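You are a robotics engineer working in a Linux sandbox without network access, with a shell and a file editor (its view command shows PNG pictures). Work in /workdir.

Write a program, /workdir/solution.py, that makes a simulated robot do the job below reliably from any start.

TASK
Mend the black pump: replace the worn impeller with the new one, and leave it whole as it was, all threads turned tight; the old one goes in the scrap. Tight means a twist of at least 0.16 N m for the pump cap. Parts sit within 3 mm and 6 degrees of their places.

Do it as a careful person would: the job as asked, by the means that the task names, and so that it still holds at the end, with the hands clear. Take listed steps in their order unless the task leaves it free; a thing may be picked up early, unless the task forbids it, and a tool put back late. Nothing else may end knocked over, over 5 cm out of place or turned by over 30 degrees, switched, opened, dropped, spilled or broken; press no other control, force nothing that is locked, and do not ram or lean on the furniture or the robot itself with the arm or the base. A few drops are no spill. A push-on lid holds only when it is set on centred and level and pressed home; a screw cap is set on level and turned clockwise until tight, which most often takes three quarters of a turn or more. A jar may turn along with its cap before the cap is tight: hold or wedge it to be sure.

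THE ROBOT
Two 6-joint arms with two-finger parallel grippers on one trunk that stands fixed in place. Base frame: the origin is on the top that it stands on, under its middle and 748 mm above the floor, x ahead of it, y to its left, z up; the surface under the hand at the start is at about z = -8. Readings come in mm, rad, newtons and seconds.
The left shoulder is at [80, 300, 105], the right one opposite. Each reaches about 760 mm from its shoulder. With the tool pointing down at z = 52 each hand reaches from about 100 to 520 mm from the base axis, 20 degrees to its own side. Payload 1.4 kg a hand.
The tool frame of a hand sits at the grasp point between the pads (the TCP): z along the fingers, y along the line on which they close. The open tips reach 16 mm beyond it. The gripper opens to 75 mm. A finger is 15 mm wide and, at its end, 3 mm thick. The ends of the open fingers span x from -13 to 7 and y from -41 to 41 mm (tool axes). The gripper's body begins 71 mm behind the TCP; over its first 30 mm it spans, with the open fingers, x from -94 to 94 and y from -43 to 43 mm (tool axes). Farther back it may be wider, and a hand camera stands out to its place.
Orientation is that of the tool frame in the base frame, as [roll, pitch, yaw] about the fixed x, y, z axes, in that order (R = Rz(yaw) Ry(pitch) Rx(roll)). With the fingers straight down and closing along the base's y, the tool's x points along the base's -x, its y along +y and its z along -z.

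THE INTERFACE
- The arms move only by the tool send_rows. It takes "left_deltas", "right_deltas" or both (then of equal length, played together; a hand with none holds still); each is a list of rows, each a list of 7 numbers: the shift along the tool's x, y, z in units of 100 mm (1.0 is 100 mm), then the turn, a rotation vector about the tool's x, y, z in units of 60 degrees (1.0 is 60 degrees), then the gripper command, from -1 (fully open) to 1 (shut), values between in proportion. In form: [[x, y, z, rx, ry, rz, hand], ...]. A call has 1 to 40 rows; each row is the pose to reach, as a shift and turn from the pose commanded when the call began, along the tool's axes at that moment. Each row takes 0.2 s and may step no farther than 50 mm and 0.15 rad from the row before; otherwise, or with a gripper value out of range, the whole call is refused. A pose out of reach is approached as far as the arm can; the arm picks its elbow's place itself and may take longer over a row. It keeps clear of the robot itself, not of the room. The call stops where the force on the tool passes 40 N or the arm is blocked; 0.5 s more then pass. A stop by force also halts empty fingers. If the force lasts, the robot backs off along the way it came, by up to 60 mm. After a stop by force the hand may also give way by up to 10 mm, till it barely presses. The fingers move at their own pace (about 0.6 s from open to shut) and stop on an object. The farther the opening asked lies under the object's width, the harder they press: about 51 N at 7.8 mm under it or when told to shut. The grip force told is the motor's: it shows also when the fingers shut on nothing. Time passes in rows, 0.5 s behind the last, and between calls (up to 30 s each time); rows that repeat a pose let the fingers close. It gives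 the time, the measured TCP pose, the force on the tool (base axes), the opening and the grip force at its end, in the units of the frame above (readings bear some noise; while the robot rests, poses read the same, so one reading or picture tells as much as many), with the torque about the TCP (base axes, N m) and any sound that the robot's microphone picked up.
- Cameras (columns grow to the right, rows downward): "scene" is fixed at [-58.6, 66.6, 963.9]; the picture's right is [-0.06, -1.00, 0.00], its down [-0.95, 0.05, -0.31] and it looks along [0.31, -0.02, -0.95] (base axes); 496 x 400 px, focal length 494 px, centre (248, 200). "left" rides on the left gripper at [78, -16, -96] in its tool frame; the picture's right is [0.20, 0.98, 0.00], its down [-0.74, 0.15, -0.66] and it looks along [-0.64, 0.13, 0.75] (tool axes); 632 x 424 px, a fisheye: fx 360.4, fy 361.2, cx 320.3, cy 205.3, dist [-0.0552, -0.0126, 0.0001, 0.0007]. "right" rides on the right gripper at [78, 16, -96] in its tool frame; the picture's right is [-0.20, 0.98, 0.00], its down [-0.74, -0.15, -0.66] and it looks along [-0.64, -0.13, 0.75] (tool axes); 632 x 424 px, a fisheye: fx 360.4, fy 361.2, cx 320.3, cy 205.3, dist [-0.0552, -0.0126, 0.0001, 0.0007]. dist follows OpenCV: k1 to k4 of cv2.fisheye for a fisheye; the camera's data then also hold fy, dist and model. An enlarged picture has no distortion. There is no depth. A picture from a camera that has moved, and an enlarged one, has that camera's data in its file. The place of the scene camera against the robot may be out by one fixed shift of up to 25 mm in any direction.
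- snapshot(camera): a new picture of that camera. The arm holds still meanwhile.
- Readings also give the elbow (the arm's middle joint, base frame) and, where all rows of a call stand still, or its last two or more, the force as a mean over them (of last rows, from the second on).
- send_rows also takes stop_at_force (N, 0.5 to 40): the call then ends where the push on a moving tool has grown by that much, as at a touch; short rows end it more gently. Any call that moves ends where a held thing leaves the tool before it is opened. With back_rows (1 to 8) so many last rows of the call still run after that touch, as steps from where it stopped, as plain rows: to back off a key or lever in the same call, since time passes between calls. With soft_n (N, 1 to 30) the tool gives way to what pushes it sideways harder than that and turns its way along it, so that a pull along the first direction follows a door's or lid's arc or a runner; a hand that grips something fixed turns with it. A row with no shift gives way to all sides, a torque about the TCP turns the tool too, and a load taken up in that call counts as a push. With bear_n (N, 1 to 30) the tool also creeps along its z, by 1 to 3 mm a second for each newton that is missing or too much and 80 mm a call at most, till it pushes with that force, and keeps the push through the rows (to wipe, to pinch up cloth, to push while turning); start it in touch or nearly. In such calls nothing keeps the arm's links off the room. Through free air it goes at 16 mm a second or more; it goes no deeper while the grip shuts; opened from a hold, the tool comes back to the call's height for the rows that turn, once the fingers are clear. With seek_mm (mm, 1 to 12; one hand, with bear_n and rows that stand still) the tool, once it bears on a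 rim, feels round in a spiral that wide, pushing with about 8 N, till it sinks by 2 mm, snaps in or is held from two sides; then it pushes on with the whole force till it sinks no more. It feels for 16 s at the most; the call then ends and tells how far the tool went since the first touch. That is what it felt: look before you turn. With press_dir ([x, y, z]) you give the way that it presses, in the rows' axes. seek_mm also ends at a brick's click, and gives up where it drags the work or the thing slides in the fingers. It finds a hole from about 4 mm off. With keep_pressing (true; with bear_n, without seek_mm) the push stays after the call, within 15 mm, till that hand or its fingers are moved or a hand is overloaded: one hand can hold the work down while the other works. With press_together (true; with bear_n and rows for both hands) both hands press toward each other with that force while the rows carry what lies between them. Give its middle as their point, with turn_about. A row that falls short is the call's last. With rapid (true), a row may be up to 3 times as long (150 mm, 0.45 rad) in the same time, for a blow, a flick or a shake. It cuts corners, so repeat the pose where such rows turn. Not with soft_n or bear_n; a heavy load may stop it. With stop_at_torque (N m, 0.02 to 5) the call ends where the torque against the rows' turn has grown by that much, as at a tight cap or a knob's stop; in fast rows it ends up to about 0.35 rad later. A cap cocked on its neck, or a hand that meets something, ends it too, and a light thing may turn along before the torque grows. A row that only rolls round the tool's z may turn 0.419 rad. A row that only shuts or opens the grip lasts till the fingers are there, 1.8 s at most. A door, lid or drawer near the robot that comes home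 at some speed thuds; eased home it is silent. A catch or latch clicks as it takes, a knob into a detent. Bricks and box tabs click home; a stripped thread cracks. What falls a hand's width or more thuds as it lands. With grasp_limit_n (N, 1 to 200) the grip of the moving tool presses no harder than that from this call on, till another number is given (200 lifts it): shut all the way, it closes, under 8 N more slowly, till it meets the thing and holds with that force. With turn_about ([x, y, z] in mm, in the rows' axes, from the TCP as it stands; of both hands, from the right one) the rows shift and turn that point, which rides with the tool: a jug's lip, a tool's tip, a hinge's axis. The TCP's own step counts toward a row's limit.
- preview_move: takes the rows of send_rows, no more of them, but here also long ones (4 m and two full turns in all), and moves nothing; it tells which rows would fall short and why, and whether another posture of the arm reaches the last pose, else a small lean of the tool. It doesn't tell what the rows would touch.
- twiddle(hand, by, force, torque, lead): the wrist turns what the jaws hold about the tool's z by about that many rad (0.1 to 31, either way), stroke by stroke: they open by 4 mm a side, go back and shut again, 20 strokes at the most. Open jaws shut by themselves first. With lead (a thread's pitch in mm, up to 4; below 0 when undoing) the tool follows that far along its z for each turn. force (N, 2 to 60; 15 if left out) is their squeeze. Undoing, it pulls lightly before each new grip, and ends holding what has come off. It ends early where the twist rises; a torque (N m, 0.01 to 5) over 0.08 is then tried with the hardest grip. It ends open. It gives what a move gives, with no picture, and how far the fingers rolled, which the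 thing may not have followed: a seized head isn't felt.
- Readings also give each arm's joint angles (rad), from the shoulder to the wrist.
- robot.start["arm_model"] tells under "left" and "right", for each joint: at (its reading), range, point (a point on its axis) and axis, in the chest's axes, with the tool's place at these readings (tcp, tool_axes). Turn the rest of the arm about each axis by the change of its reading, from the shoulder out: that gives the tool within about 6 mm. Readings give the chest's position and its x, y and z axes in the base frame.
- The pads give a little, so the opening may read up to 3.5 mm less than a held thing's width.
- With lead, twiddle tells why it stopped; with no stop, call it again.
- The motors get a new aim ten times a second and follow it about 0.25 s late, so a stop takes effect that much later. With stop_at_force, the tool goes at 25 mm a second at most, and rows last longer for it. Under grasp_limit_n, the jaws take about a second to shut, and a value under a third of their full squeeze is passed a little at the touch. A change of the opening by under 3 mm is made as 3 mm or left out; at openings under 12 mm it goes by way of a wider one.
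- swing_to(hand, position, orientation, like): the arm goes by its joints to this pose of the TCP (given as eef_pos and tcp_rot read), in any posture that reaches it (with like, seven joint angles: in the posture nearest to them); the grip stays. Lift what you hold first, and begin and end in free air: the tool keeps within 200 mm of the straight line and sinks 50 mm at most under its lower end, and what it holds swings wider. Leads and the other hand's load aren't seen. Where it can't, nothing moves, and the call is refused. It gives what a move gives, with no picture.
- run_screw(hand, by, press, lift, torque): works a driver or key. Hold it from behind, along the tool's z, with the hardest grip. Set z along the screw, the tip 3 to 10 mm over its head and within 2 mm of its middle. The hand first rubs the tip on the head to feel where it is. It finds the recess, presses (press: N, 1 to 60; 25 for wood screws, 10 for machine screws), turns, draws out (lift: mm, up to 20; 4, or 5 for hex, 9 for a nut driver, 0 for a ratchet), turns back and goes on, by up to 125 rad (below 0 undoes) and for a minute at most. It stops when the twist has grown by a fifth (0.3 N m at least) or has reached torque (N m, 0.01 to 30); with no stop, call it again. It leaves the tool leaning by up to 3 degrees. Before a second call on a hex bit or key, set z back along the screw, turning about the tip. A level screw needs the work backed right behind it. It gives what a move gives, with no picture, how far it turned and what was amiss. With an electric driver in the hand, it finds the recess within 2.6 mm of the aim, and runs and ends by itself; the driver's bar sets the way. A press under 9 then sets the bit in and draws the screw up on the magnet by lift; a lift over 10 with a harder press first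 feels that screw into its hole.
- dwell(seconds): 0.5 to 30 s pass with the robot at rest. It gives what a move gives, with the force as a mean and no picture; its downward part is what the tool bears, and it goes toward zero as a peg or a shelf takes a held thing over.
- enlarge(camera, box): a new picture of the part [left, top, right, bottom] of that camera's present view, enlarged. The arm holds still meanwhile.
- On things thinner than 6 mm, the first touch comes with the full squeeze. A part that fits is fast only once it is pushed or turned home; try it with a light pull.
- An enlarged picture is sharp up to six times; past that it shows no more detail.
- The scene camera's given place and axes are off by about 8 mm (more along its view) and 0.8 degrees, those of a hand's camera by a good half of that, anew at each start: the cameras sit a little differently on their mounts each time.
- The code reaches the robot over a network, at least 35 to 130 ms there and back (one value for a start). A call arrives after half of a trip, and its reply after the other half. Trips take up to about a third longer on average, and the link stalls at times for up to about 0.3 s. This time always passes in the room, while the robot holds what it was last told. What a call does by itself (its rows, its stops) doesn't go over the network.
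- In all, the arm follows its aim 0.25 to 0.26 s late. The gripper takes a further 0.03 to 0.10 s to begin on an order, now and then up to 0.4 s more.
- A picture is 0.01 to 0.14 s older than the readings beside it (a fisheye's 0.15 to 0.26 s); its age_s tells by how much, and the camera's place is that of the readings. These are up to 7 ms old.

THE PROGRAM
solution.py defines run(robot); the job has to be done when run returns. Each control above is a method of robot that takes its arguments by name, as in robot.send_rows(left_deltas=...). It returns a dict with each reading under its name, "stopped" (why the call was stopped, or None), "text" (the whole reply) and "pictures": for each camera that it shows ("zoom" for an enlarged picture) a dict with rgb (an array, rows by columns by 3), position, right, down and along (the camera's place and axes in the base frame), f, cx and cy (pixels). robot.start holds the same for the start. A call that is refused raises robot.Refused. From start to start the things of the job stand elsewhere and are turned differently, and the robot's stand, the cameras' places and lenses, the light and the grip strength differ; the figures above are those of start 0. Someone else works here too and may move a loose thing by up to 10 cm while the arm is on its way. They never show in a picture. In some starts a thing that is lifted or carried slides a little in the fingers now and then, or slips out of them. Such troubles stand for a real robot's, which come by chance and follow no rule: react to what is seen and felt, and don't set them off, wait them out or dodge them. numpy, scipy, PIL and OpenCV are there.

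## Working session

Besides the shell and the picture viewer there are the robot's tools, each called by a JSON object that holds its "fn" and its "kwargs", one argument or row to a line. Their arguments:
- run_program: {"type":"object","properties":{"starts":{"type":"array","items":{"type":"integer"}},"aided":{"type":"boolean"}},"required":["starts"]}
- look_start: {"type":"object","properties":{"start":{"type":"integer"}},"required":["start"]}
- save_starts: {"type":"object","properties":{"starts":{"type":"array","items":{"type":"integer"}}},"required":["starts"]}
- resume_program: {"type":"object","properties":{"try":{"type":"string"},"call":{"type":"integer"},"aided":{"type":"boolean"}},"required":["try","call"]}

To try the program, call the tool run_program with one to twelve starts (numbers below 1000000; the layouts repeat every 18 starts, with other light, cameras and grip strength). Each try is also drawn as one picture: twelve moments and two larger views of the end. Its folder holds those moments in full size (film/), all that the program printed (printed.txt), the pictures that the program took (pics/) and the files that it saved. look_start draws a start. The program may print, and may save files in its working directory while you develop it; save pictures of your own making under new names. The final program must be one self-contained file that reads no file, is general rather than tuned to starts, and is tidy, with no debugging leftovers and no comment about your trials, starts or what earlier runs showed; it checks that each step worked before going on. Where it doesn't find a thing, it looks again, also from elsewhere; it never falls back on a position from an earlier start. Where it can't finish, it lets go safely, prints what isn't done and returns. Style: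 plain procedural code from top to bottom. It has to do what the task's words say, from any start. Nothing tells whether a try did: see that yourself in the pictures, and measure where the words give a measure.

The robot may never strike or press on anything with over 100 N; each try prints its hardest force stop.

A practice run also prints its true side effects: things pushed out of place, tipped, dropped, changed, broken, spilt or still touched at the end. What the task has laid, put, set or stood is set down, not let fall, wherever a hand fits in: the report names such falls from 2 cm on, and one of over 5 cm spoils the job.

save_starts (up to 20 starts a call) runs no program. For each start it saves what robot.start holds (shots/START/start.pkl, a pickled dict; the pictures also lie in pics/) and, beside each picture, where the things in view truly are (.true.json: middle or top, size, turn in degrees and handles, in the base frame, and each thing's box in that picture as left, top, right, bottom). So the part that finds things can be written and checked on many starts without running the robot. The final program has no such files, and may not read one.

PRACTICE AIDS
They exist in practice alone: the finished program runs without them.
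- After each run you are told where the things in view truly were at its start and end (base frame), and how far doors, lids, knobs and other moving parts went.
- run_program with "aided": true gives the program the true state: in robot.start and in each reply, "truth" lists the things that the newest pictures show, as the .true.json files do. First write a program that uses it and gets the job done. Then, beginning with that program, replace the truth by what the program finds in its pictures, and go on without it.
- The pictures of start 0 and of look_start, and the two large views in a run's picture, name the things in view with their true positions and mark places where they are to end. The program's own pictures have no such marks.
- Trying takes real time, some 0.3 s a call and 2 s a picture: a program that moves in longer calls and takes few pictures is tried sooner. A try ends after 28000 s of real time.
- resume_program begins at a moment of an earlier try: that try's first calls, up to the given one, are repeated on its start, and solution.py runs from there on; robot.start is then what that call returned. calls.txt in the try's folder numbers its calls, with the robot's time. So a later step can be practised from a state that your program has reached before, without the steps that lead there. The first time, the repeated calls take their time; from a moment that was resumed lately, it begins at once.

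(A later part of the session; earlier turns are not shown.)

```bash
cd /workdir && wc -l src/*.py dev_post.py && cat b.sh
```

```text
   69 src/00_head.py
  223 src/10_arm.py
   56 src/20_camera.py
  107 src/30_shapes.py
  141 src/40_fit.py
   48 src/45_fingers.py
  151 src/50_parts.py
  117 src/55_routes.py
   54 src/60_hand.py
  202 src/65_find.py
  246 src/70_skills.py
  325 src/80_job.py
  102 dev_post.py
 1841 total
cat src/[0-9]*.py > solution.py; [ "$1" = final ] || cat dev_post.py "$@" >> solution.py
```

```bash
cd /workdir && cat src/00_head.py src/10_arm.py src/20_camera.py src/30_shapes.py
```

```text
"""Replace the worn impeller of the drain pump.

Lengths are in mm, angles in rad. A pose is a pair (position, rotation matrix).
"""
from types import SimpleNamespace

import cv2
import numpy as np
from scipy.optimize import least_squares
from scipy.spatial.transform import Rotation

UP = np.array([0.0, 0.0, 1.0])


class Setback(Exception):
    """A step did not work; it may be tried again."""


def unit(v):
    return v / (np.linalg.norm(v, axis=-1, keepdims=True) + 1e-12)


def turn(vector):
    """Rotation matrix of a rotation vector."""
    return cv2.Rodrigues(np.asarray(vector, float))[0]


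def turn_vector(matrix):
    return Rotation.from_matrix(matrix).as_rotvec()


def about_z(angle):
    c, s = np.cos(angle), np.sin(angle)
    return np.array([[c, -s, 0], [s, c, 0], [0, 0, 1.0]])


def turn_between(a, b):
    """The shortest rotation that takes direction a to direction b."""
    axis = np.cross(a, b)
    return turn(unit(axis) * np.arctan2(np.linalg.norm(axis), a @ b))


def nearest_rotation(matrix):
    u, _, vt = np.linalg.svd(matrix)
    return u @ vt


def wrap(angle, period=2 * np.pi):
    return (angle + period / 2) % period - period / 2


def heading(rotation):
    """Turn about the vertical of something that stands about upright."""
    level = turn_between(rotation[:, 2], UP) @ rotation
    return np.arctan2(level[1, 0], level[0, 0])


def compose(a, b):
    return a[0] + a[1] @ b[0], a[1] @ b[1]


def inverse(a):
    return -a[1].T @ a[0], a[1].T


def upright(x, y, z, yaw=0.0):
    return np.array([x, y, z], float), about_z(yaw)


# ---------------------------------------------------------------- arms

JOINTS = [0, 1, 3, 4, 5, 6]
POINTING_DOWN = np.diag([-1.0, 1.0, -1.0])
LIMIT_MARGIN = 0.045
MM_PER_RAD = 45.0


def make_arm(robot, side):
    model = robot.start["arm_model"][side]
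    chest = np.array(robot.start["chest position"], float)
    arm = SimpleNamespace(
        robot=robot, side=side, reading=robot.start, opening=75.0,
        zero=np.array(model["at"])[JOINTS], limits=np.array(model["range"])[JOINTS],
        points=np.array(model["point"])[JOINTS] + chest, axes=unit(np.array(model["axis"], float)[JOINTS]),
        tool=(np.array(model["tcp"]) + chest, nearest_rotation(np.array(model["tool_axes"]).T)),
        offsets=np.zeros(6), mount=None, held=None, hold=None)
    arm.base = arm.points[0, :2]
    arm.home = bearing(arm, read_pose(arm)[0])
    arm.aim = joints_of(arm)
    return arm


def reading(arm, name):
    return arm.reading[arm.side + "_" + name]


def read_pose(arm):
    return np.array(reading(arm, "eef_pos"), float), Rotation.from_euler("xyz", reading(arm, "tcp_rot")).as_matrix()


def forward(arm, q):
    """Tool pose, Jacobian and joint places at joint angles q."""
    rotation, shift, axes, points = np.eye(3), np.zeros(3), [], []
    for axis, point, change in zip(arm.axes, arm.points, q - arm.zero):
        axes.append(rotation @ axis)
        points.append(rotation @ point + shift)
        step = turn(axis * change)
        shift, rotation = shift + rotation @ (point - step @ point), rotation @ step
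    pose = compose((shift, rotation), arm.tool)
    axes, points = np.array(axes), np.array(points)
    return pose, np.vstack([np.cross(axes, pose[0] - points).T, axes.T]), points


def solve_joints(arm, pose, q):
    """Joint angles for a tool pose, followed from q; None if the arm is too short."""
    q = np.array(q, float)
    for _ in range(40):
        now, jacobian, _ = forward(arm, q)
        error = np.r_[pose[0] - now[0], turn_vector(pose[1] @ now[1].T)]
        if np.abs(error[:3]).max() < 0.01 and np.abs(error[3:]).max() < 1e-4:
            return q
        step = np.linalg.lstsq(jacobian, error, rcond=None)[0]
        q += step * min(1.0, 0.4 / np.abs(step).max())
    return None


def joints_of(arm):
    """The true joint angles, as far as the offsets of their readings are known."""
    q = np.array(reading(arm, "joint angles"))[JOINTS]
    solved = solve_joints(arm, read_pose(arm), q)
    return arm.offsets + (q if solved is None else solved)


def tool_pose(arm):
    return forward(arm, joints_of(arm))[0]


def keep_within_limits(arm, q, margin):
    return np.clip(q, arm.limits[:, 0] + arm.offsets + margin, arm.limits[:, 1] + arm.offsets - margin)


def bearing(arm, position):
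    offset = position[:2] - arm.base
    return np.arctan2(offset[1], offset[0])


def posture_for(arm, pose):
    """Elbow-up joint angles for a pose with the fingers about downward; None if out of reach."""
    direction = bearing(arm, pose[0])
    roll = wrap(heading(pose[1] @ POINTING_DOWN) - direction)
    sign = arm.axes[0, 2]
    q = solve_joints(arm, pose, [sign * direction, 0.5, 1.4, 1.2, np.pi / 2, -sign * roll])
    return q if q is not None and np.all(q == keep_within_limits(arm, q, LIMIT_MARGIN)) else None


def rows_for(arm, aims):
    start, spin, rows = inverse(forward(arm, arm.aim - arm.offsets)[0]), np.zeros(3), []
    for q in aims:
        shift, rotation = compose(start, forward(arm, q - arm.offsets)[0])
        short = turn_vector(rotation)
        spin = min((short, short - 2 * np.pi * unit(short)), key=lambda option: np.linalg.norm(option - spin))
        rows.append([*(shift / 100), *(spin / (np.pi / 3)), 1 - 2 * arm.opening / 75])
    return {arm.side + "_deltas": rows}


def check_fingers(arm):
    thing = arm.held
    if thing and reading(arm, "finger_gap") < max(1.0, thing.grip.width - 6):
        thing.pose, thing.seat, thing.lost = compose(tool_pose(arm), arm.hold), None, True
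        arm.held = None
        raise Setback(f"the {thing.name} has left the fingers")


def send(arm, aims):
    """Plays joint aims as rows and keeps track of the aim that is left standing."""
    arm.reading = arm.robot.send_rows(**rows_for(arm, aims))
    cut_short = bool(arm.reading["stopped"]) or "out of reach" in arm.reading["text"]
    arm.aim = joints_of(arm) if cut_short else np.array(aims[-1])
    check_fingers(arm)
    if arm.reading["stopped"]:
        raise Setback(f"the {arm.side} arm was stopped on its way")
    return not cut_short


def friction_lag(arm, q):
    """How far each joint trails its aim; the shoulder's friction grows with its load."""
    stretch = np.linalg.norm(forward(arm, q)[2][4, :2] - arm.base)
    return np.array([7.5, 1.5 + 0.052 * stretch, 12.5, 10.0, 10.0, 11.0]) * 1e-3


def follow(arm, path, free=True):
    """Follows a joint path, leading each joint by the lag that its friction causes."""
    before = joints_of(arm)
    lead, last, aims = arm.aim - before, before, [arm.aim]
    for q in path:
        moving, lag = np.abs(q - last) > 1e-3, friction_lag(arm, q)
        lead = np.where(moving, np.sign(q - last) * lag, np.clip(lead, -lag, lag))
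        last = np.where(moving, q, last)
        previous, aim = aims[-1], q + lead
        shift, rotation = compose(inverse(forward(arm, previous)[0]), forward(arm, aim)[0])
        parts = int(max(np.linalg.norm(shift) / 42, np.linalg.norm(turn_vector(rotation)) / 0.135)) + 1
        aims += [previous + (aim - previous) * k / parts for k in range(1, parts + 1)]
    for first in range(1, len(aims), 18):
        if not send(arm, aims[first:first + 18]):
            return
    if free:
        after = joints_of(arm)
        slid = (after - before) * np.sign(lead) > 0.006
        arm.aim = arm.aim - 0.4 * slid * (arm.aim - after - lead)


def follow_poses(arm, poses, free=True):
    path = [joints_of(arm)]
    for pose in poses:
        q = solve_joints(arm, pose, path[-1])
        if q is None:
            raise Setback(f"the {arm.side} arm cannot reach far enough")
        path.append(keep_within_limits(arm, q, 0.02))
    follow(arm, path[1:], free)


def move_straight(arm, pose, step=20.0, free=True):
    start = tool_pose(arm)
    shift, spin = pose[0] - start[0], turn_vector(pose[1] @ start[1].T)
    count = int(max(np.linalg.norm(shift) / step, np.linalg.norm(spin) / 0.09)) + 1
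    parts = np.arange(1, count + 1) / count
    follow_poses(arm, [(start[0] + part * shift, turn(part * spin) @ start[1]) for part in parts], free)


def rise(arm, height, step=10.0, free=True, way=UP):
    """Moves straight up by that height, or by as much of it as is in reach."""
    position, axes = tool_pose(arm)
    for part in np.linspace(1, 0.1, 10):
        pose = position + part * height * way, axes
        if solve_joints(arm, pose, joints_of(arm)) is not None:
            move_straight(arm, pose, step, free)
            return


def pose_error(arm, pose):
    """What is missing to a pose: three lengths, and three angles weighted as lengths."""
    now = tool_pose(arm)
    return np.r_[pose[0] - now[0], MM_PER_RAD * turn_vector(pose[1] @ now[1].T)]


def best_correction(arm, pose):
    """Joint changes toward a pose nearby. A joint that moves lands roughly, so few of them are moved."""
    error = pose_error(arm, pose)
    jacobian = forward(arm, joints_of(arm))[1] * np.repeat([1, MM_PER_RAD], 3)[:, None]
    options = []
    for used in grid_of(*[(0, 1)] * 6)[1:]:
        change = np.linalg.lstsq(jacobian * used, error, rcond=None)[0] * used
        options.append((np.sum((jacobian @ change - error) ** 2) + np.sum((0.0012 * jacobian * used) ** 2), change))
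    return min(options, key=lambda option: option[0])[1]


def settle(arm, pose, within=1.0, tries=8):
    """Moves to a pose nearby and corrects until the readings agree with it."""
    if np.linalg.norm(pose_error(arm, pose)) > 6:
        move_straight(arm, pose, 5.0)
    for _ in range(tries):
        if np.linalg.norm(pose_error(arm, pose)) < within:
            break
        before, change = joints_of(arm), best_correction(arm, pose)
        follow(arm, [before + change])
        stuck = (joints_of(arm) - before) * np.sign(change) < 0.4 * np.abs(change)
        arm.aim = arm.aim - 0.002 * stuck * np.sign(change)
    return np.linalg.norm(pose_error(arm, pose))


def press(arm, force):
    """Pushes straight down, a little at a time, until the arm feels that force (N)."""
    position, axes = forward(arm, arm.aim)[0]
    for depth in np.arange(1, 25) * 2.5:
        q = solve_joints(arm, (position - depth * UP, axes), arm.aim)
        if q is None or reading(arm, "wrist_force")[2] > force:
            return
        send(arm, [q])


def relax(arm):
    """Takes the push, pull or twist off the arm."""
    send(arm, [joints_of(arm)])


def set_opening(arm, opening):
    """Opens or shuts the fingers and returns the gap that they come to."""
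    arm.opening, arm.held = opening, None
    send(arm, [arm.aim] * 2)
    return reading(arm, "finger_gap")


# ---------------------------------------------------------------- pictures

def make_view(picture, shift=np.zeros(3)):
    """A picture with its camera's pose and a colour scale on which edges count alike in sun and shade."""
    axes = nearest_rotation(np.array([picture["right"], picture["down"], picture["along"]], float).T)
    rgb = picture["rgb"].astype(np.float32)
    return SimpleNamespace(
        pose=(np.array(picture["position"], float) + shift, axes), rgb=rgb, tone=np.log(rgb + 22),
        focal=np.array([picture["f"], picture.get("fy", picture["f"])]),
        centre=np.array([picture["cx"], picture["cy"]]) - 0.5,
        fisheye=picture["dist"] if picture.get("model") == "fisheye" else None,
        size=np.array(rgb.shape[1::-1]), blocked=np.zeros(rgb.shape[:2], np.uint8), fields={})


def project(view, points):
    """Pixels of points; those behind the camera land far outside the picture."""
    local = (points - view.pose[0]) @ view.pose[1]
    if view.fisheye is None:
        plane = local[..., :2] / np.maximum(local[..., 2:], 1e-2)
    else:
        radius = np.linalg.norm(local[..., :2], axis=-1, keepdims=True) + 1e-9
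        angle = np.minimum(np.arctan2(radius, local[..., 2:]), 1.45)
        plane = local[..., :2] / radius * angle * np.polyval([*view.fisheye[::-1], 1.0], angle ** 2)
    return plane * view.focal + view.centre


def sample(image, pixels):
    """Interpolated values of an image at an array of pixels; zero outside."""
    flat = pixels.reshape(-1, 2).astype(np.float32)
    padded = np.pad(flat, ((0, -len(flat) % 512), (0, 0))).reshape(-1, 512, 2)
    values = cv2.remap(image, padded, None, cv2.INTER_LINEAR)
    return values.reshape(-1, *image.shape[2:])[:len(flat)].reshape(*pixels.shape[:-1], *image.shape[2:])


def in_sight(view, pixels):
    inside = np.all((pixels > 3) & (pixels < view.size - 4), axis=-1)
    return inside & (sample(view.blocked, pixels) == 0)


def pixels_per_mm(view, point):
    return view.focal[0] / np.linalg.norm(point - view.pose[0])


def edge_field(view, blur):
    """Per pixel, the edge direction as (cos, sin) of twice its angle, so that clutter averages to zero."""
    blur = max(0.5, round(blur * 2) / 2)
    if blur not in view.fields:
        smooth = cv2.GaussianBlur(view.tone, (0, 0), 0.7 + 0.15 * blur)
        gx, gy = cv2.Sobel(smooth, -1, 1, 0) / 8, cv2.Sobel(smooth, -1, 0, 1) / 8
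        xx, yy, xy = (gx * gx).mean(2), (gy * gy).mean(2), (gx * gy).mean(2)
        floor = (0.03 / (1 + 0.15 * blur)) ** 2 + 3 * np.median(xx + yy)
        field = np.dstack([xx - yy, 2 * xy]) * ((view.blocked == 0) / (xx + yy + floor))[..., None]
        view.fields[blur] = cv2.GaussianBlur(field, (0, 0), blur) * np.float32(np.hypot(1, blur / 1.6))
    return view.fields[blur]


# ---------------------------------------------------------------- shapes
# A shape holds edge samples, round rods whose outline depends on the viewpoint, and solids that hide them.
# An edge sample is: point, tangent, the normals of its two faces, its rounding, its weight.

def new_shape():
    return SimpleNamespace(edges=np.zeros((0, 14)), rods=[], solids=[])


def add_edges(shape, points, tangents, face_a, face_b, rounding=0.0, weight=1.0):
    ones = np.ones((len(points), 1))
    parts = [points, tangents * ones, face_a * ones, face_b * ones, rounding * ones, weight * ones]
    shape.edges = np.vstack([shape.edges, np.hstack(parts)])


def spaced(a, b, spacing, count=None):
    a, b = np.array(a, float), np.array(b, float)
    count = count or max(2, round(np.linalg.norm(b - a) / spacing))
    return a + (b - a) * ((np.arange(count) + 0.5) / count)[:, None]


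def add_line(shape, a, b, face_a, face_b, spacing=3.0, rounding=0.0, weight=1.0):
    add_edges(shape, spaced(a, b, spacing), unit(np.subtract(b, a)), face_a, face_b, rounding, weight)


def add_ring(shape, radius, level, facing=1, axis=2, centre=(0, 0, 0), weight=1.0, spacing=2.5, hole=False):
    """The circle where a cylinder's wall meets an end face that looks along (1) or against (-1) the axis."""
    count = max(12, round(radius) * round(2 * np.pi / spacing))
    angle = (np.arange(count)[:, None] + 0.5) * 2 * np.pi / count
    u, v, w = np.roll(np.eye(3), 2 - axis, axis=0)
    radial = np.cos(angle) * u + np.sin(angle) * v
    points = np.array(centre) + level * w + radius * radial
    add_edges(shape, points, np.cross(w, radial), facing * w, -radial if hole else radial, 0.0, weight)


def add_cylinder(shape, radius, low, high, axis=2, centre=(0, 0, 0), bore=0.0, weight=1.0):
    along = np.eye(3)[axis]
    shape.rods.append((spaced(centre + low * along, centre + high * along, 2.5), along, radius, weight))
    shape.solids.append(("tube", axis, np.array(centre, float), low + 0.3, high - 0.3, radius - 0.3, bore and bore + 0.3))


def add_box(shape, low, high, rounding=0.0, weight=1.0, yaw=0.0, spacing=3.0):
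    low, high, frame = np.array(low, float), np.array(high, float), about_z(yaw)
    middle, half = (low + high) / 2, (high - low) / 2 - rounding
    for axis in range(3):
        i, j = (axis + 1) % 3, (axis + 2) % 3
        for sign_i, sign_j in ((1, 1), (1, -1), (-1, 1), (-1, -1)):
            a, b = sign_i * frame[:, i], sign_j * frame[:, j]
            point, span = frame @ middle + a * half[i] + b * half[j], frame[:, axis] * half[axis]
            add_line(shape, point - span, point + span, a, b, spacing, rounding, weight)
    shrink = 0.3 + 0.35 * rounding
    shape.solids.append(("box", frame, low + shrink, high - shrink))


def slab_span(start, step, low, high):
    step = np.where(np.abs(step) < 1e-9, 1e-9, step)
    a, b = (low - start) / step, (high - start) / step
    return np.minimum(a, b), np.maximum(a, b)


def circle_span(start, step, radius):
    a, b = (step * step).sum(1) + 1e-9, (start * step).sum(1)
    root = np.sqrt(np.maximum(b * b - a * ((start * start).sum(1) - radius ** 2), 0))
    return (-b - root) / a, (-b + root) / a


def hidden(solids, points, eye):
    """Which points a solid hides from the eye."""
    result = np.zeros(len(points), bool)
    for kind, *solid in solids:
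        if kind == "box":
            frame, low, high = solid
            enter, leave = slab_span(points @ frame, (eye - points) @ frame, low, high)
            result |= np.maximum(enter.max(1), 0) < np.minimum(leave.min(1), 1)
            continue
        axis, centre, low, high, radius, bore = solid
        start, step, across = points - centre, eye - points, [i for i in range(3) if i != axis]
        enter, leave = slab_span(start[:, axis], step[:, axis], low, high)
        outer = circle_span(start[:, across], step[:, across], radius)
        inner = circle_span(start[:, across], step[:, across], bore)
        enter, leave = np.maximum(np.maximum(enter, outer[0]), 0), np.minimum(np.minimum(leave, outer[1]), 1)
        result |= (enter < leave) & ((enter < inner[0]) | (leave > inner[1]))
    return result


def outline(shape, eye):
    """Points, tangents and weights of the edges of a shape that show from an eye given in its own frame."""
    point, tangent, a, b = (shape.edges[:, k:k + 3] for k in (0, 3, 6, 9))
    rounding, weight = shape.edges[:, 12:13], shape.edges[:, 13]
    sight = unit(eye - point)
    front_a, front_b = (a * sight).sum(1) > 0.03, (b * sight).sum(1) > 0.03
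    crease, bisector, grazing = front_a & front_b, unit(a + b), unit(np.cross(tangent, sight))
    grazing *= np.sign((grazing * bisector).sum(1, keepdims=True))
    points = [point + rounding * np.where(crease[:, None], bisector, grazing)]
    tangents = [tangent]
    weights = [weight * (front_a | front_b) * np.where(crease, np.where(rounding[:, 0] > 1, 0.0, 0.7), 1.0)]
    for centres, along, radius, rod_weight in shape.rods:
        offset = (eye - centres[0]) - (eye - centres[0]) @ along * along
        cosine = radius / max(radius, np.linalg.norm(offset))
        for side in (1, -1):
            points.append(centres + radius * (cosine * unit(offset) + side * np.sqrt(1 - cosine ** 2) * np.cross(along, unit(offset))))
            tangents.append(np.tile(along, (len(centres), 1)))
            weights.append(np.full(len(centres), rod_weight))
    points, tangents, weights = np.vstack(points), np.vstack(tangents), np.concatenate(weights)
    weights = weights * ~hidden(shape.solids, points, eye)
    return points, tangents, weights
```

```bash
cd /workdir && cat src/40_fit.py src/45_fingers.py src/50_parts.py
```

```text
# ---------------------------------------------------------------- fitting shapes to pictures

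def behind(view, points, others):
    """Which points are hidden from the camera by some (shape, pose) pairs."""
    result = np.zeros(len(points), bool)
    for shape, (origin, axes) in others:
        result |= hidden(shape.solids, (points - origin) @ axes, (view.pose[0] - origin) @ axes)
    return result


def seen_edges(view, shape, pose, others=()):
    """Visible edge samples of a shape at a pose, in the base frame; others are (shape, pose) pairs in the way."""
    points, tangents, weights = outline(shape, (view.pose[0] - pose[0]) @ pose[1])
    points, tangents = points @ pose[1].T + pose[0], tangents @ pose[1].T
    keep = (weights > 0) & in_sight(view, project(view, points)) & ~behind(view, points, others)
    return points[keep], tangents[keep], weights[keep]


def pixels_and_normals(view, points, tangents):
    pixels = project(view, points)
    along = unit(project(view, points + tangents) - pixels)
    return pixels, along[..., ::-1] * [1, -1]


def edge_agreement(view, points, tangents, blur):
    """How well the picture shows an edge of the right direction at each sample."""
    pixels, normals = pixels_and_normals(view, points, tangents)
    field = sample(edge_field(view, blur), pixels)
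    nx, ny = normals[..., 0], normals[..., 1]
    return field[..., 0] * (nx * nx - ny * ny) + field[..., 1] * 2 * nx * ny


def edge_candidates(view, pixels, normals, reach):
    """Offsets and strengths of the steps in colour across each edge sample."""
    offsets = np.arange(-reach - 2, reach + 3, dtype=float)
    along = normals[:, ::-1] * [1, -1]
    grid = (pixels[:, None, None] + offsets[:, None, None] * normals[:, None, None]
            + np.arange(-3.0, 3.1, 1.5)[:, None] * along[:, None, None])
    profile = sample(view.tone, np.clip(grid, 0, view.size - 1)).mean(2)
    slope = np.sqrt(((profile[:, 2:] - profile[:, :-2]) ** 2).mean(2)) / 2
    left, middle, right = slope[:, :-2], slope[:, 1:-1], slope[:, 2:]
    peak = (middle > left) & (middle >= right)
    exact = offsets[2:-2] + peak * 0.5 * (right - left) / np.maximum(2 * middle - left - right, 1e-6)
    floor = 0.014 + 2 * np.percentile(slope, 30)
    return exact, peak * middle ** 2 / (middle ** 2 + floor ** 2) * (0.6 + 0.4 * np.minimum(middle / 0.15, 1))


def edge_measurements(view, shape, pose, width, others):
    """Edge candidates across each visible edge sample, and how the samples move with the pose."""
    points, tangents, weights = seen_edges(view, shape, pose, others)
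    if len(points) < 12:
        return None
    pixels, normals = pixels_and_normals(view, points, tangents)
    offsets, strengths = edge_candidates(view, pixels, normals, int(2.5 * width + 2))
    slope = np.stack([((project(view, points + 0.1 * e) - pixels) * normals).sum(1) * 10 for e in np.eye(3)], 1)
    return offsets, strengths, weights, np.hstack([slope, np.cross(points - pose[0], slope)])


def fit(sights, pose, reach=4.0, others=(), slack=(10.0, 10.0, 10.0, 0.06, 0.06, 0.3), prior=None):
    """Refines the pose of a thing; returns it with the share of its visible edges that the pictures confirm.

    sights are (view, shape) pairs; reach is how far off (mm) an edge may be at first;
    slack is how far the pose may stray from the prior one.
    """
    prior = prior or pose
    scale = pixels_per_mm(sights[0][0], pose[0])
    finest, share, stiffness = max(0.7, 0.22 * scale), 0.0, 1 / np.array(slack) ** 2
    for width in [*np.geomspace(max(reach * scale / 2, finest), finest, 6), finest]:
        measured = [edge_measurements(view, shape, pose, width, others) for view, shape in sights]
        if None in measured:
            return pose, 0.0
        offsets, strengths, weights, jacobian = (np.concatenate(part) for part in zip(*measured))
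        astray = np.r_[pose[0] - prior[0], turn_vector(pose[1] @ prior[1].T)]
        step = np.zeros(6)
        for _ in range(5):
            likely = strengths * np.exp(-0.5 * ((offsets - (jacobian @ step)[:, None]) / width) ** 2)
            total = likely.sum(1)
            target = (likely * offsets).sum(1) / (total + 1e-9)
            trust = weights * total / (total + 0.15) / (3 * width) ** 2
            step = np.linalg.solve(jacobian.T @ (jacobian * trust[:, None]) + np.diag(stiffness),
                                   jacobian.T @ (trust * target) - stiffness * astray)
        pose = pose[0] + step[:3], turn(step[3:]) @ pose[1]
        near = strengths * np.exp(-0.5 * ((offsets - (jacobian @ step)[:, None]) / (1.5 * finest)) ** 2)
        share = (weights * near.max(1)).sum() / weights.sum()
    return pose, share


def grid_of(*axes):
    return np.stack(np.meshgrid(*axes, indexing="ij"), -1).reshape(-1, len(axes))


def steps(limit, step):
    count = int(np.ceil(limit / step))
    return np.arange(-count, count + 1) * step


def best_places(view, shape, pose, shifts, turns=(0.0,), others=(), blur=1.5, count=3, apart=4.0):
    """The poses among given shifts and turns about its own axis at which a shape best matches the picture."""
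    blur *= pixels_per_mm(view, pose[0])
    found = []
    for angle in turns:
        rotation = pose[1] @ about_z(angle)
        points, tangents, weights = seen_edges(view, shape, (pose[0], rotation), others)
        if len(points) < 12:
            continue
        pick = slice(None, None, len(points) // 160 + 1)
        scores = edge_agreement(view, points[pick] + shifts[:, None], tangents[pick], blur) @ weights[pick]
        scores /= weights[pick].sum()
        found += [(scores[k], angle, shifts[k]) for k in np.argsort(-scores)[:20 * count]]
    kept = []
    for score, angle, shift in sorted(found, key=lambda entry: -entry[0]):
        if len(kept) < count and all(np.linalg.norm(shift - s) + 30 * abs(angle - a) > apart for _, a, s in kept):
            kept.append((score, angle, shift))
    return [((pose[0] + shift, pose[1] @ about_z(angle)), score) for score, angle, shift in kept]


def locate(view, shape, pose, spread, turns=(0.0,), lean=0.05, others=(), yaw_slack=0.2):
    """Searches for a shape within spread (mm, level and upward) of a pose; gives the pose and its share."""
    step = max(1.2, spread[0] / 9)
    shifts = grid_of(steps(spread[0], step), steps(spread[0], step), steps(spread[1], 1.6 * step)) @ pose[1].T
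    slack = (spread[0], spread[0], max(spread[1], 0.5), lean, lean, yaw_slack)

    def refined(start, reach):
        tilt = turn_between(start[1][:, 2], pose[1][:, 2])
        return fit([(view, shape)], start, reach, others, slack, (pose[0], tilt @ start[1]))

    places = best_places(view, shape, pose, shifts, turns, others, 0.6 * step, 4, 2 * step)
    best = max([refined(pose, 1.5)] + [refined(place, 1.3 * step + 1) for place, _ in places], key=lambda found: found[1])
    for _ in range(2 if lean > 0.02 and best[1] > 0 else 0):
        position, axes = best[0]
        pivot = position + axes[:, 2] * shape.edges[:, 2].min()
        tilts = [turn(0.028 * np.array([np.cos(a), np.sin(a), 0])) for a in np.arange(6) * np.pi / 3]
        starts = [(pivot + tilt @ (position - pivot), tilt @ axes) for tilt in tilts]
        starts += [(position + lift * axes[:, 2], axes) for lift in (-2, 2)]
        rival = max((refined(start, 1.5) for start in starts), key=lambda found: found[1])
        if rival[1] < best[1] + 0.005:
            break
        best = rival
    return best


# ---------------------------------------------------------------- the hand in its own camera

FINGER_BOX = [170, 90, 480, 298]
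# Along a finger, in the tool frame: z, x of the side nearest the camera, x of the far side, thickness.
FINGER_STATIONS = [(16.0, 5.7, -5.3, 2.6), (-0.4, 6.0, -19.7, 5.5), (-11.3, 6.0, -25.8, 7.5),
                   (-45.0, 6.1, -44.6, 21.5), (-75.0, 8.0, -50.0, 34.0)]


def finger_corners(gap, sign):
    return np.array([[(near, sign * gap / 2, z), (near, sign * (gap / 2 + thick), z),
                      (far, sign * (gap / 2 + thick), z), (far, sign * gap / 2, z)]
                     for z, near, far, thick in FINGER_STATIONS])


def finger_shape(gap):
    """The outline of the open fingers as the hand's camera sees it."""
    shape, toward = new_shape(), np.array([1.0, 0, 0])
    for sign in (1, -1):
        corners = finger_corners(gap, sign)
        lines = [(corners[0, 0], corners[0, 1]), (corners[0, 0], corners[0, 3])]
        lines += [(a[k], b[k]) for a, b in zip(corners[:3], corners[1:4]) for k in (1, 3)]
        for a, b in lines:
            add_edges(shape, spaced(a, b, 0, 3 + int(np.linalg.norm(b - a) / 2.5)), unit(b - a), toward, toward)
    return shape


def block_fingers(view, tool, gap):
    """Marks the pixels that the fingers cover."""
    for sign in (1, -1):
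        corners = finger_corners(gap, sign) @ tool[1].T + tool[0]
        for a, b in zip(corners[:-1], corners[1:]):
            hull = cv2.convexHull(np.round(project(view, np.vstack([a, (a + b) / 2, b]))).astype(np.int32))
            cv2.fillConvexPoly(view.blocked, hull, 255)
            cv2.polylines(view.blocked, [hull], True, 255, 1 + 2 * round(view.focal[0] / 170))


def locate_fingers(sights, tool):
    """Where the fingers are according to the uncorrected camera, and how well they show."""
    shifts = grid_of(*[steps(14, 1.4)] * 3) @ tool[1].T
    scores = 0
    for view, shape in sights:
        points, tangents, _ = seen_edges(view, shape, tool)
        scores = scores + edge_agreement(view, points[::2] + shifts[:, None], tangents[::2], 4).mean(1)
    slack = (3, 3, 3, 0.005, 0.005, 0.005)
    return max((fit(sights, (tool[0] + shifts[k], tool[1]), 1.6, slack=slack) for k in np.argsort(-scores)[:9:3]),
               key=lambda found: found[1])


# ---------------------------------------------------------------- the things of the job
# Each has its origin in the middle of its underside. Heights in the pump are taken from the table.

IMPELLER_SEAT, SHAFT_TOP, STRAINER_SEAT, CAP_SEAT, THREAD_START, RIM = 45.0, 56.5, 71.0, 72.3, 78.3, 82.0
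THREAD_LEAD = 3.0 / (2 * np.pi)
# Tints: the least and the greatest values of log(red / green) and log(red / blue).
RED, BROWN = ((0.28, 0.25), (3, 3)), ((0.0, 0.15), (0.45, 1.0))
PALE, BLUE = ((-0.35, -0.6), (0.17, 0.42)), ((-3, -3), (0.0, -0.12))


def pump_shape(cap_height):
    """x points to the yellow block, y along the thin pipe; cap_height is None when the cap is off."""
    shape = new_shape()
    add_box(shape, (-78, -51.8, 0), (78, 51.8, 3), spacing=3.9)
    add_box(shape, (-32, -27, 3), (34.5, 27, 31), weight=0.6)
    add_box(shape, (36.5, -34, 3), (64, 34, 37), rounding=3.8)
    add_cylinder(shape, 33.6, 38, 72, bore=28.5)
    add_ring(shape, 33.6, 38, facing=-1, weight=0.5)
    add_cylinder(shape, 37.2, 71, 72, bore=30.7)
    add_ring(shape, 37.2, 72)
    add_cylinder(shape, 10.9, -71, -32, axis=0, centre=(0, 0, 54.6))
    add_ring(shape, 10.9, -71, facing=-1, axis=0, centre=(0, 0, 54.6))
    add_cylinder(shape, 8.4, 32, 70.6, axis=1, centre=(-10.9, 0, 55))
    add_ring(shape, 8.4, 70.6, axis=1, centre=(-10.9, 0, 55))
    for x, y in grid_of((-68, 68), (-42, 42)):
        add_ring(shape, 4.1, 3.9, centre=(x, y, 0), weight=0.5)
    if cap_height:
        add_cylinder(shape, 37.2, cap_height, cap_height + 22.3)
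        add_ring(shape, 37.2, cap_height + 22.3)
    else:
        add_cylinder(shape, 33.3, 72, 81, bore=30.7)
        add_ring(shape, 33.3, 81.7)
        add_ring(shape, 30.7, 80.9, hole=True)
    return shape


def cap_shape():
    """The grip bar lies along x."""
    shape = new_shape()
    add_cylinder(shape, 37.2, 0, 22.3)
    add_ring(shape, 37.2, 0, facing=-1)
    add_ring(shape, 33.7, 0, facing=-1, weight=0.5, hole=True)
    add_ring(shape, 37.2, 22.3)
    add_ring(shape, 35.6, 24.6, weight=0.3)
    add_box(shape, (-26.9, -6.4, 22.5), (26.9, 6.4, 42.3), rounding=2.1, spacing=2.1)
    return shape


def add_disc(shape, radius, thickness):
    add_ring(shape, radius, 0, facing=-1, spacing=2)
    add_ring(shape, radius, thickness, spacing=2)
    shape.solids.append(("tube", 2, np.zeros(3), 0.3, thickness - 0.3, radius - 0.3, 0))


def strainer_shape():
    shape = new_shape()
    add_disc(shape, 30.5, 2.5)
    add_cylinder(shape, 6.5, 2.5, 19)
    add_ring(shape, 6.5, 19, spacing=1.5)
    for outer in (27.0, 21.5, 16.0):
        add_ring(shape, outer, 2.5, weight=0.3, hole=True)
        add_ring(shape, outer - 2.7, 2.5, weight=0.3)
    return shape


def impeller_shape():
    """A vane, and a flat of the hexagonal hole, face along x."""
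    shape = new_shape()
    add_disc(shape, 24, 2)
    add_cylinder(shape, 7.8, 2, 22.6)
    add_ring(shape, 7.8, 22.6, spacing=1.5)
    for k in range(6):
        add_box(shape, (6.5, -0.9, 2), (22.8, 0.9, 10.3), yaw=k * np.pi / 3, spacing=2.3, weight=0.6)
    return shape


def tray_shape():
    """Only the outside of its rolled rim shows well."""
    shape, corner, points, outward = new_shape(), 10.5, [], []
    for k in range(4):
        frame, (far, wide) = about_z(k * np.pi / 2), np.roll((62.5, 47.5), k)
        side = spaced(frame @ (far, corner - wide, 22.3), frame @ (far, wide - corner, 22.3), 3)
        radial = np.array([frame @ about_z(angle)[:, 0] for angle in np.arange(0.5, 5) * np.pi / 10])
        points += [side, frame @ (far - corner, wide - corner, 22.3) + corner * radial]
        outward += [np.tile(frame[:, 0], (len(side), 1)), radial]
        shape.solids.append(("box", frame, np.array([far - 2, 6 - wide, 0]), np.array([far, wide - 6, 23])))
    outward = np.vstack(outward)
    add_edges(shape, np.vstack(points), np.cross(UP, outward), UP, 0.05 * outward - UP, rounding=2.7)
    return shape


def leaflet_shape():
    """A ruled sheet on a stand that leans back toward +y; its last panel shows the pump from above."""
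    shape, frame = new_shape(), turn([-0.47, 0, 0])
    front, foot = -frame[:, 1], np.array([0, -96.5, 0])
    lines = [((x, 0), (x, 297)) for x in (-210, 210)] + [((x, 7), (x, 263)) for x in (-68, 68)]
    lines += [((-210, z), (210, z)) for z in (0, 135, 263, 297)]
    lines += [((x, 16), (x, 93)) for x in (73, 196)] + [((73, z), (196, z)) for z in (16, 93)]
    for (x0, z0), (x1, z1) in lines:
        add_line(shape, foot + frame @ (x0, 0, z0), foot + frame @ (x1, 0, z1), front, front, 8)
    shape.solids.append(("box", frame, foot @ frame + (-210, 0.5, 0), foot @ frame + (210, 60, 297)))
    shape.solids.append(("box", np.eye(3), np.array([-210.0, -60, 0]), np.array([210.0, 96, 60])))
    return shape


def stand_shape(arms):
    """The robot's own post and the plates under its arms."""
    shape = new_shape()
    add_cylinder(shape, 56, -10, 90)
    add_cylinder(shape, 35, 90, 600)
    for arm in arms:
        add_box(shape, np.r_[arm.base - (36, 100), -10], np.r_[arm.base + (36, 100), 20])
    return shape


def make_grip(level, width, opening, facing=1, side=0.0):
    """Where the pads close on a part, from its top (facing 1) or its underside (-1), and how wide it is there."""
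    return SimpleNamespace(level=level, width=width, opening=opening, facing=facing, side=side)


def make_thing(name, shape, radius=0, period=2 * np.pi, tint=None, top=None, under=None):
    """period is the turn after which it looks the same; seat will be its pose in the pump while it is there."""
    return SimpleNamespace(name=name, shape=shape, radius=radius, period=period, tint=tint,
                           top=top, under=under, grip=top, pose=None, seat=None, lost=True)


def make_cell(robot):
    arms = [make_arm(robot, side) for side in ("left", "right")]
    cell = SimpleNamespace(
        robot=robot, arms=arms, worker=arms[0], helper=arms[1], table=-4.0, landmarks=[],
        stand=make_thing("robot's stand", stand_shape(arms)),
        leaflet=make_thing("leaflet", leaflet_shape()),
        pump=make_thing("pump", pump_shape(CAP_SEAT)),
        tray=make_thing("scrap tray", tray_shape(), 75, np.pi, RED),
        cap=make_thing("cap", cap_shape(), 37, np.pi, PALE, make_grip(34, 12.8, 34), make_grip(6, 5, 24, -1, 35)),
        strainer=make_thing("strainer", strainer_shape(), 31, 0.0, BLUE, make_grip(14.5, 13, 26), make_grip(2, 61, 75, -1)),
        worn=make_thing("worn impeller", impeller_shape(), 24, np.pi / 3, BROWN, make_grip(19.5, 15.6, 25), make_grip(2, 48, 64, -1)),
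        new=make_thing("new impeller", impeller_shape(), 24, np.pi / 3, PALE, make_grip(18.5, 15.6, 26), make_grip(2, 48, 64, -1)))
    cell.stand.pose, cell.stand.lost = upright(0, 0, 0), False
    cell.things = [cell.stand, cell.leaflet, cell.pump, cell.tray, cell.cap, cell.strainer, cell.worn, cell.new]
    return cell


def points_of(shape, pose):
    return shape.edges[:, :3] @ pose[1].T + pose[0]


def tilt_of(axes):
    return np.arccos(np.clip(axes[2, 2], -1, 1))
```

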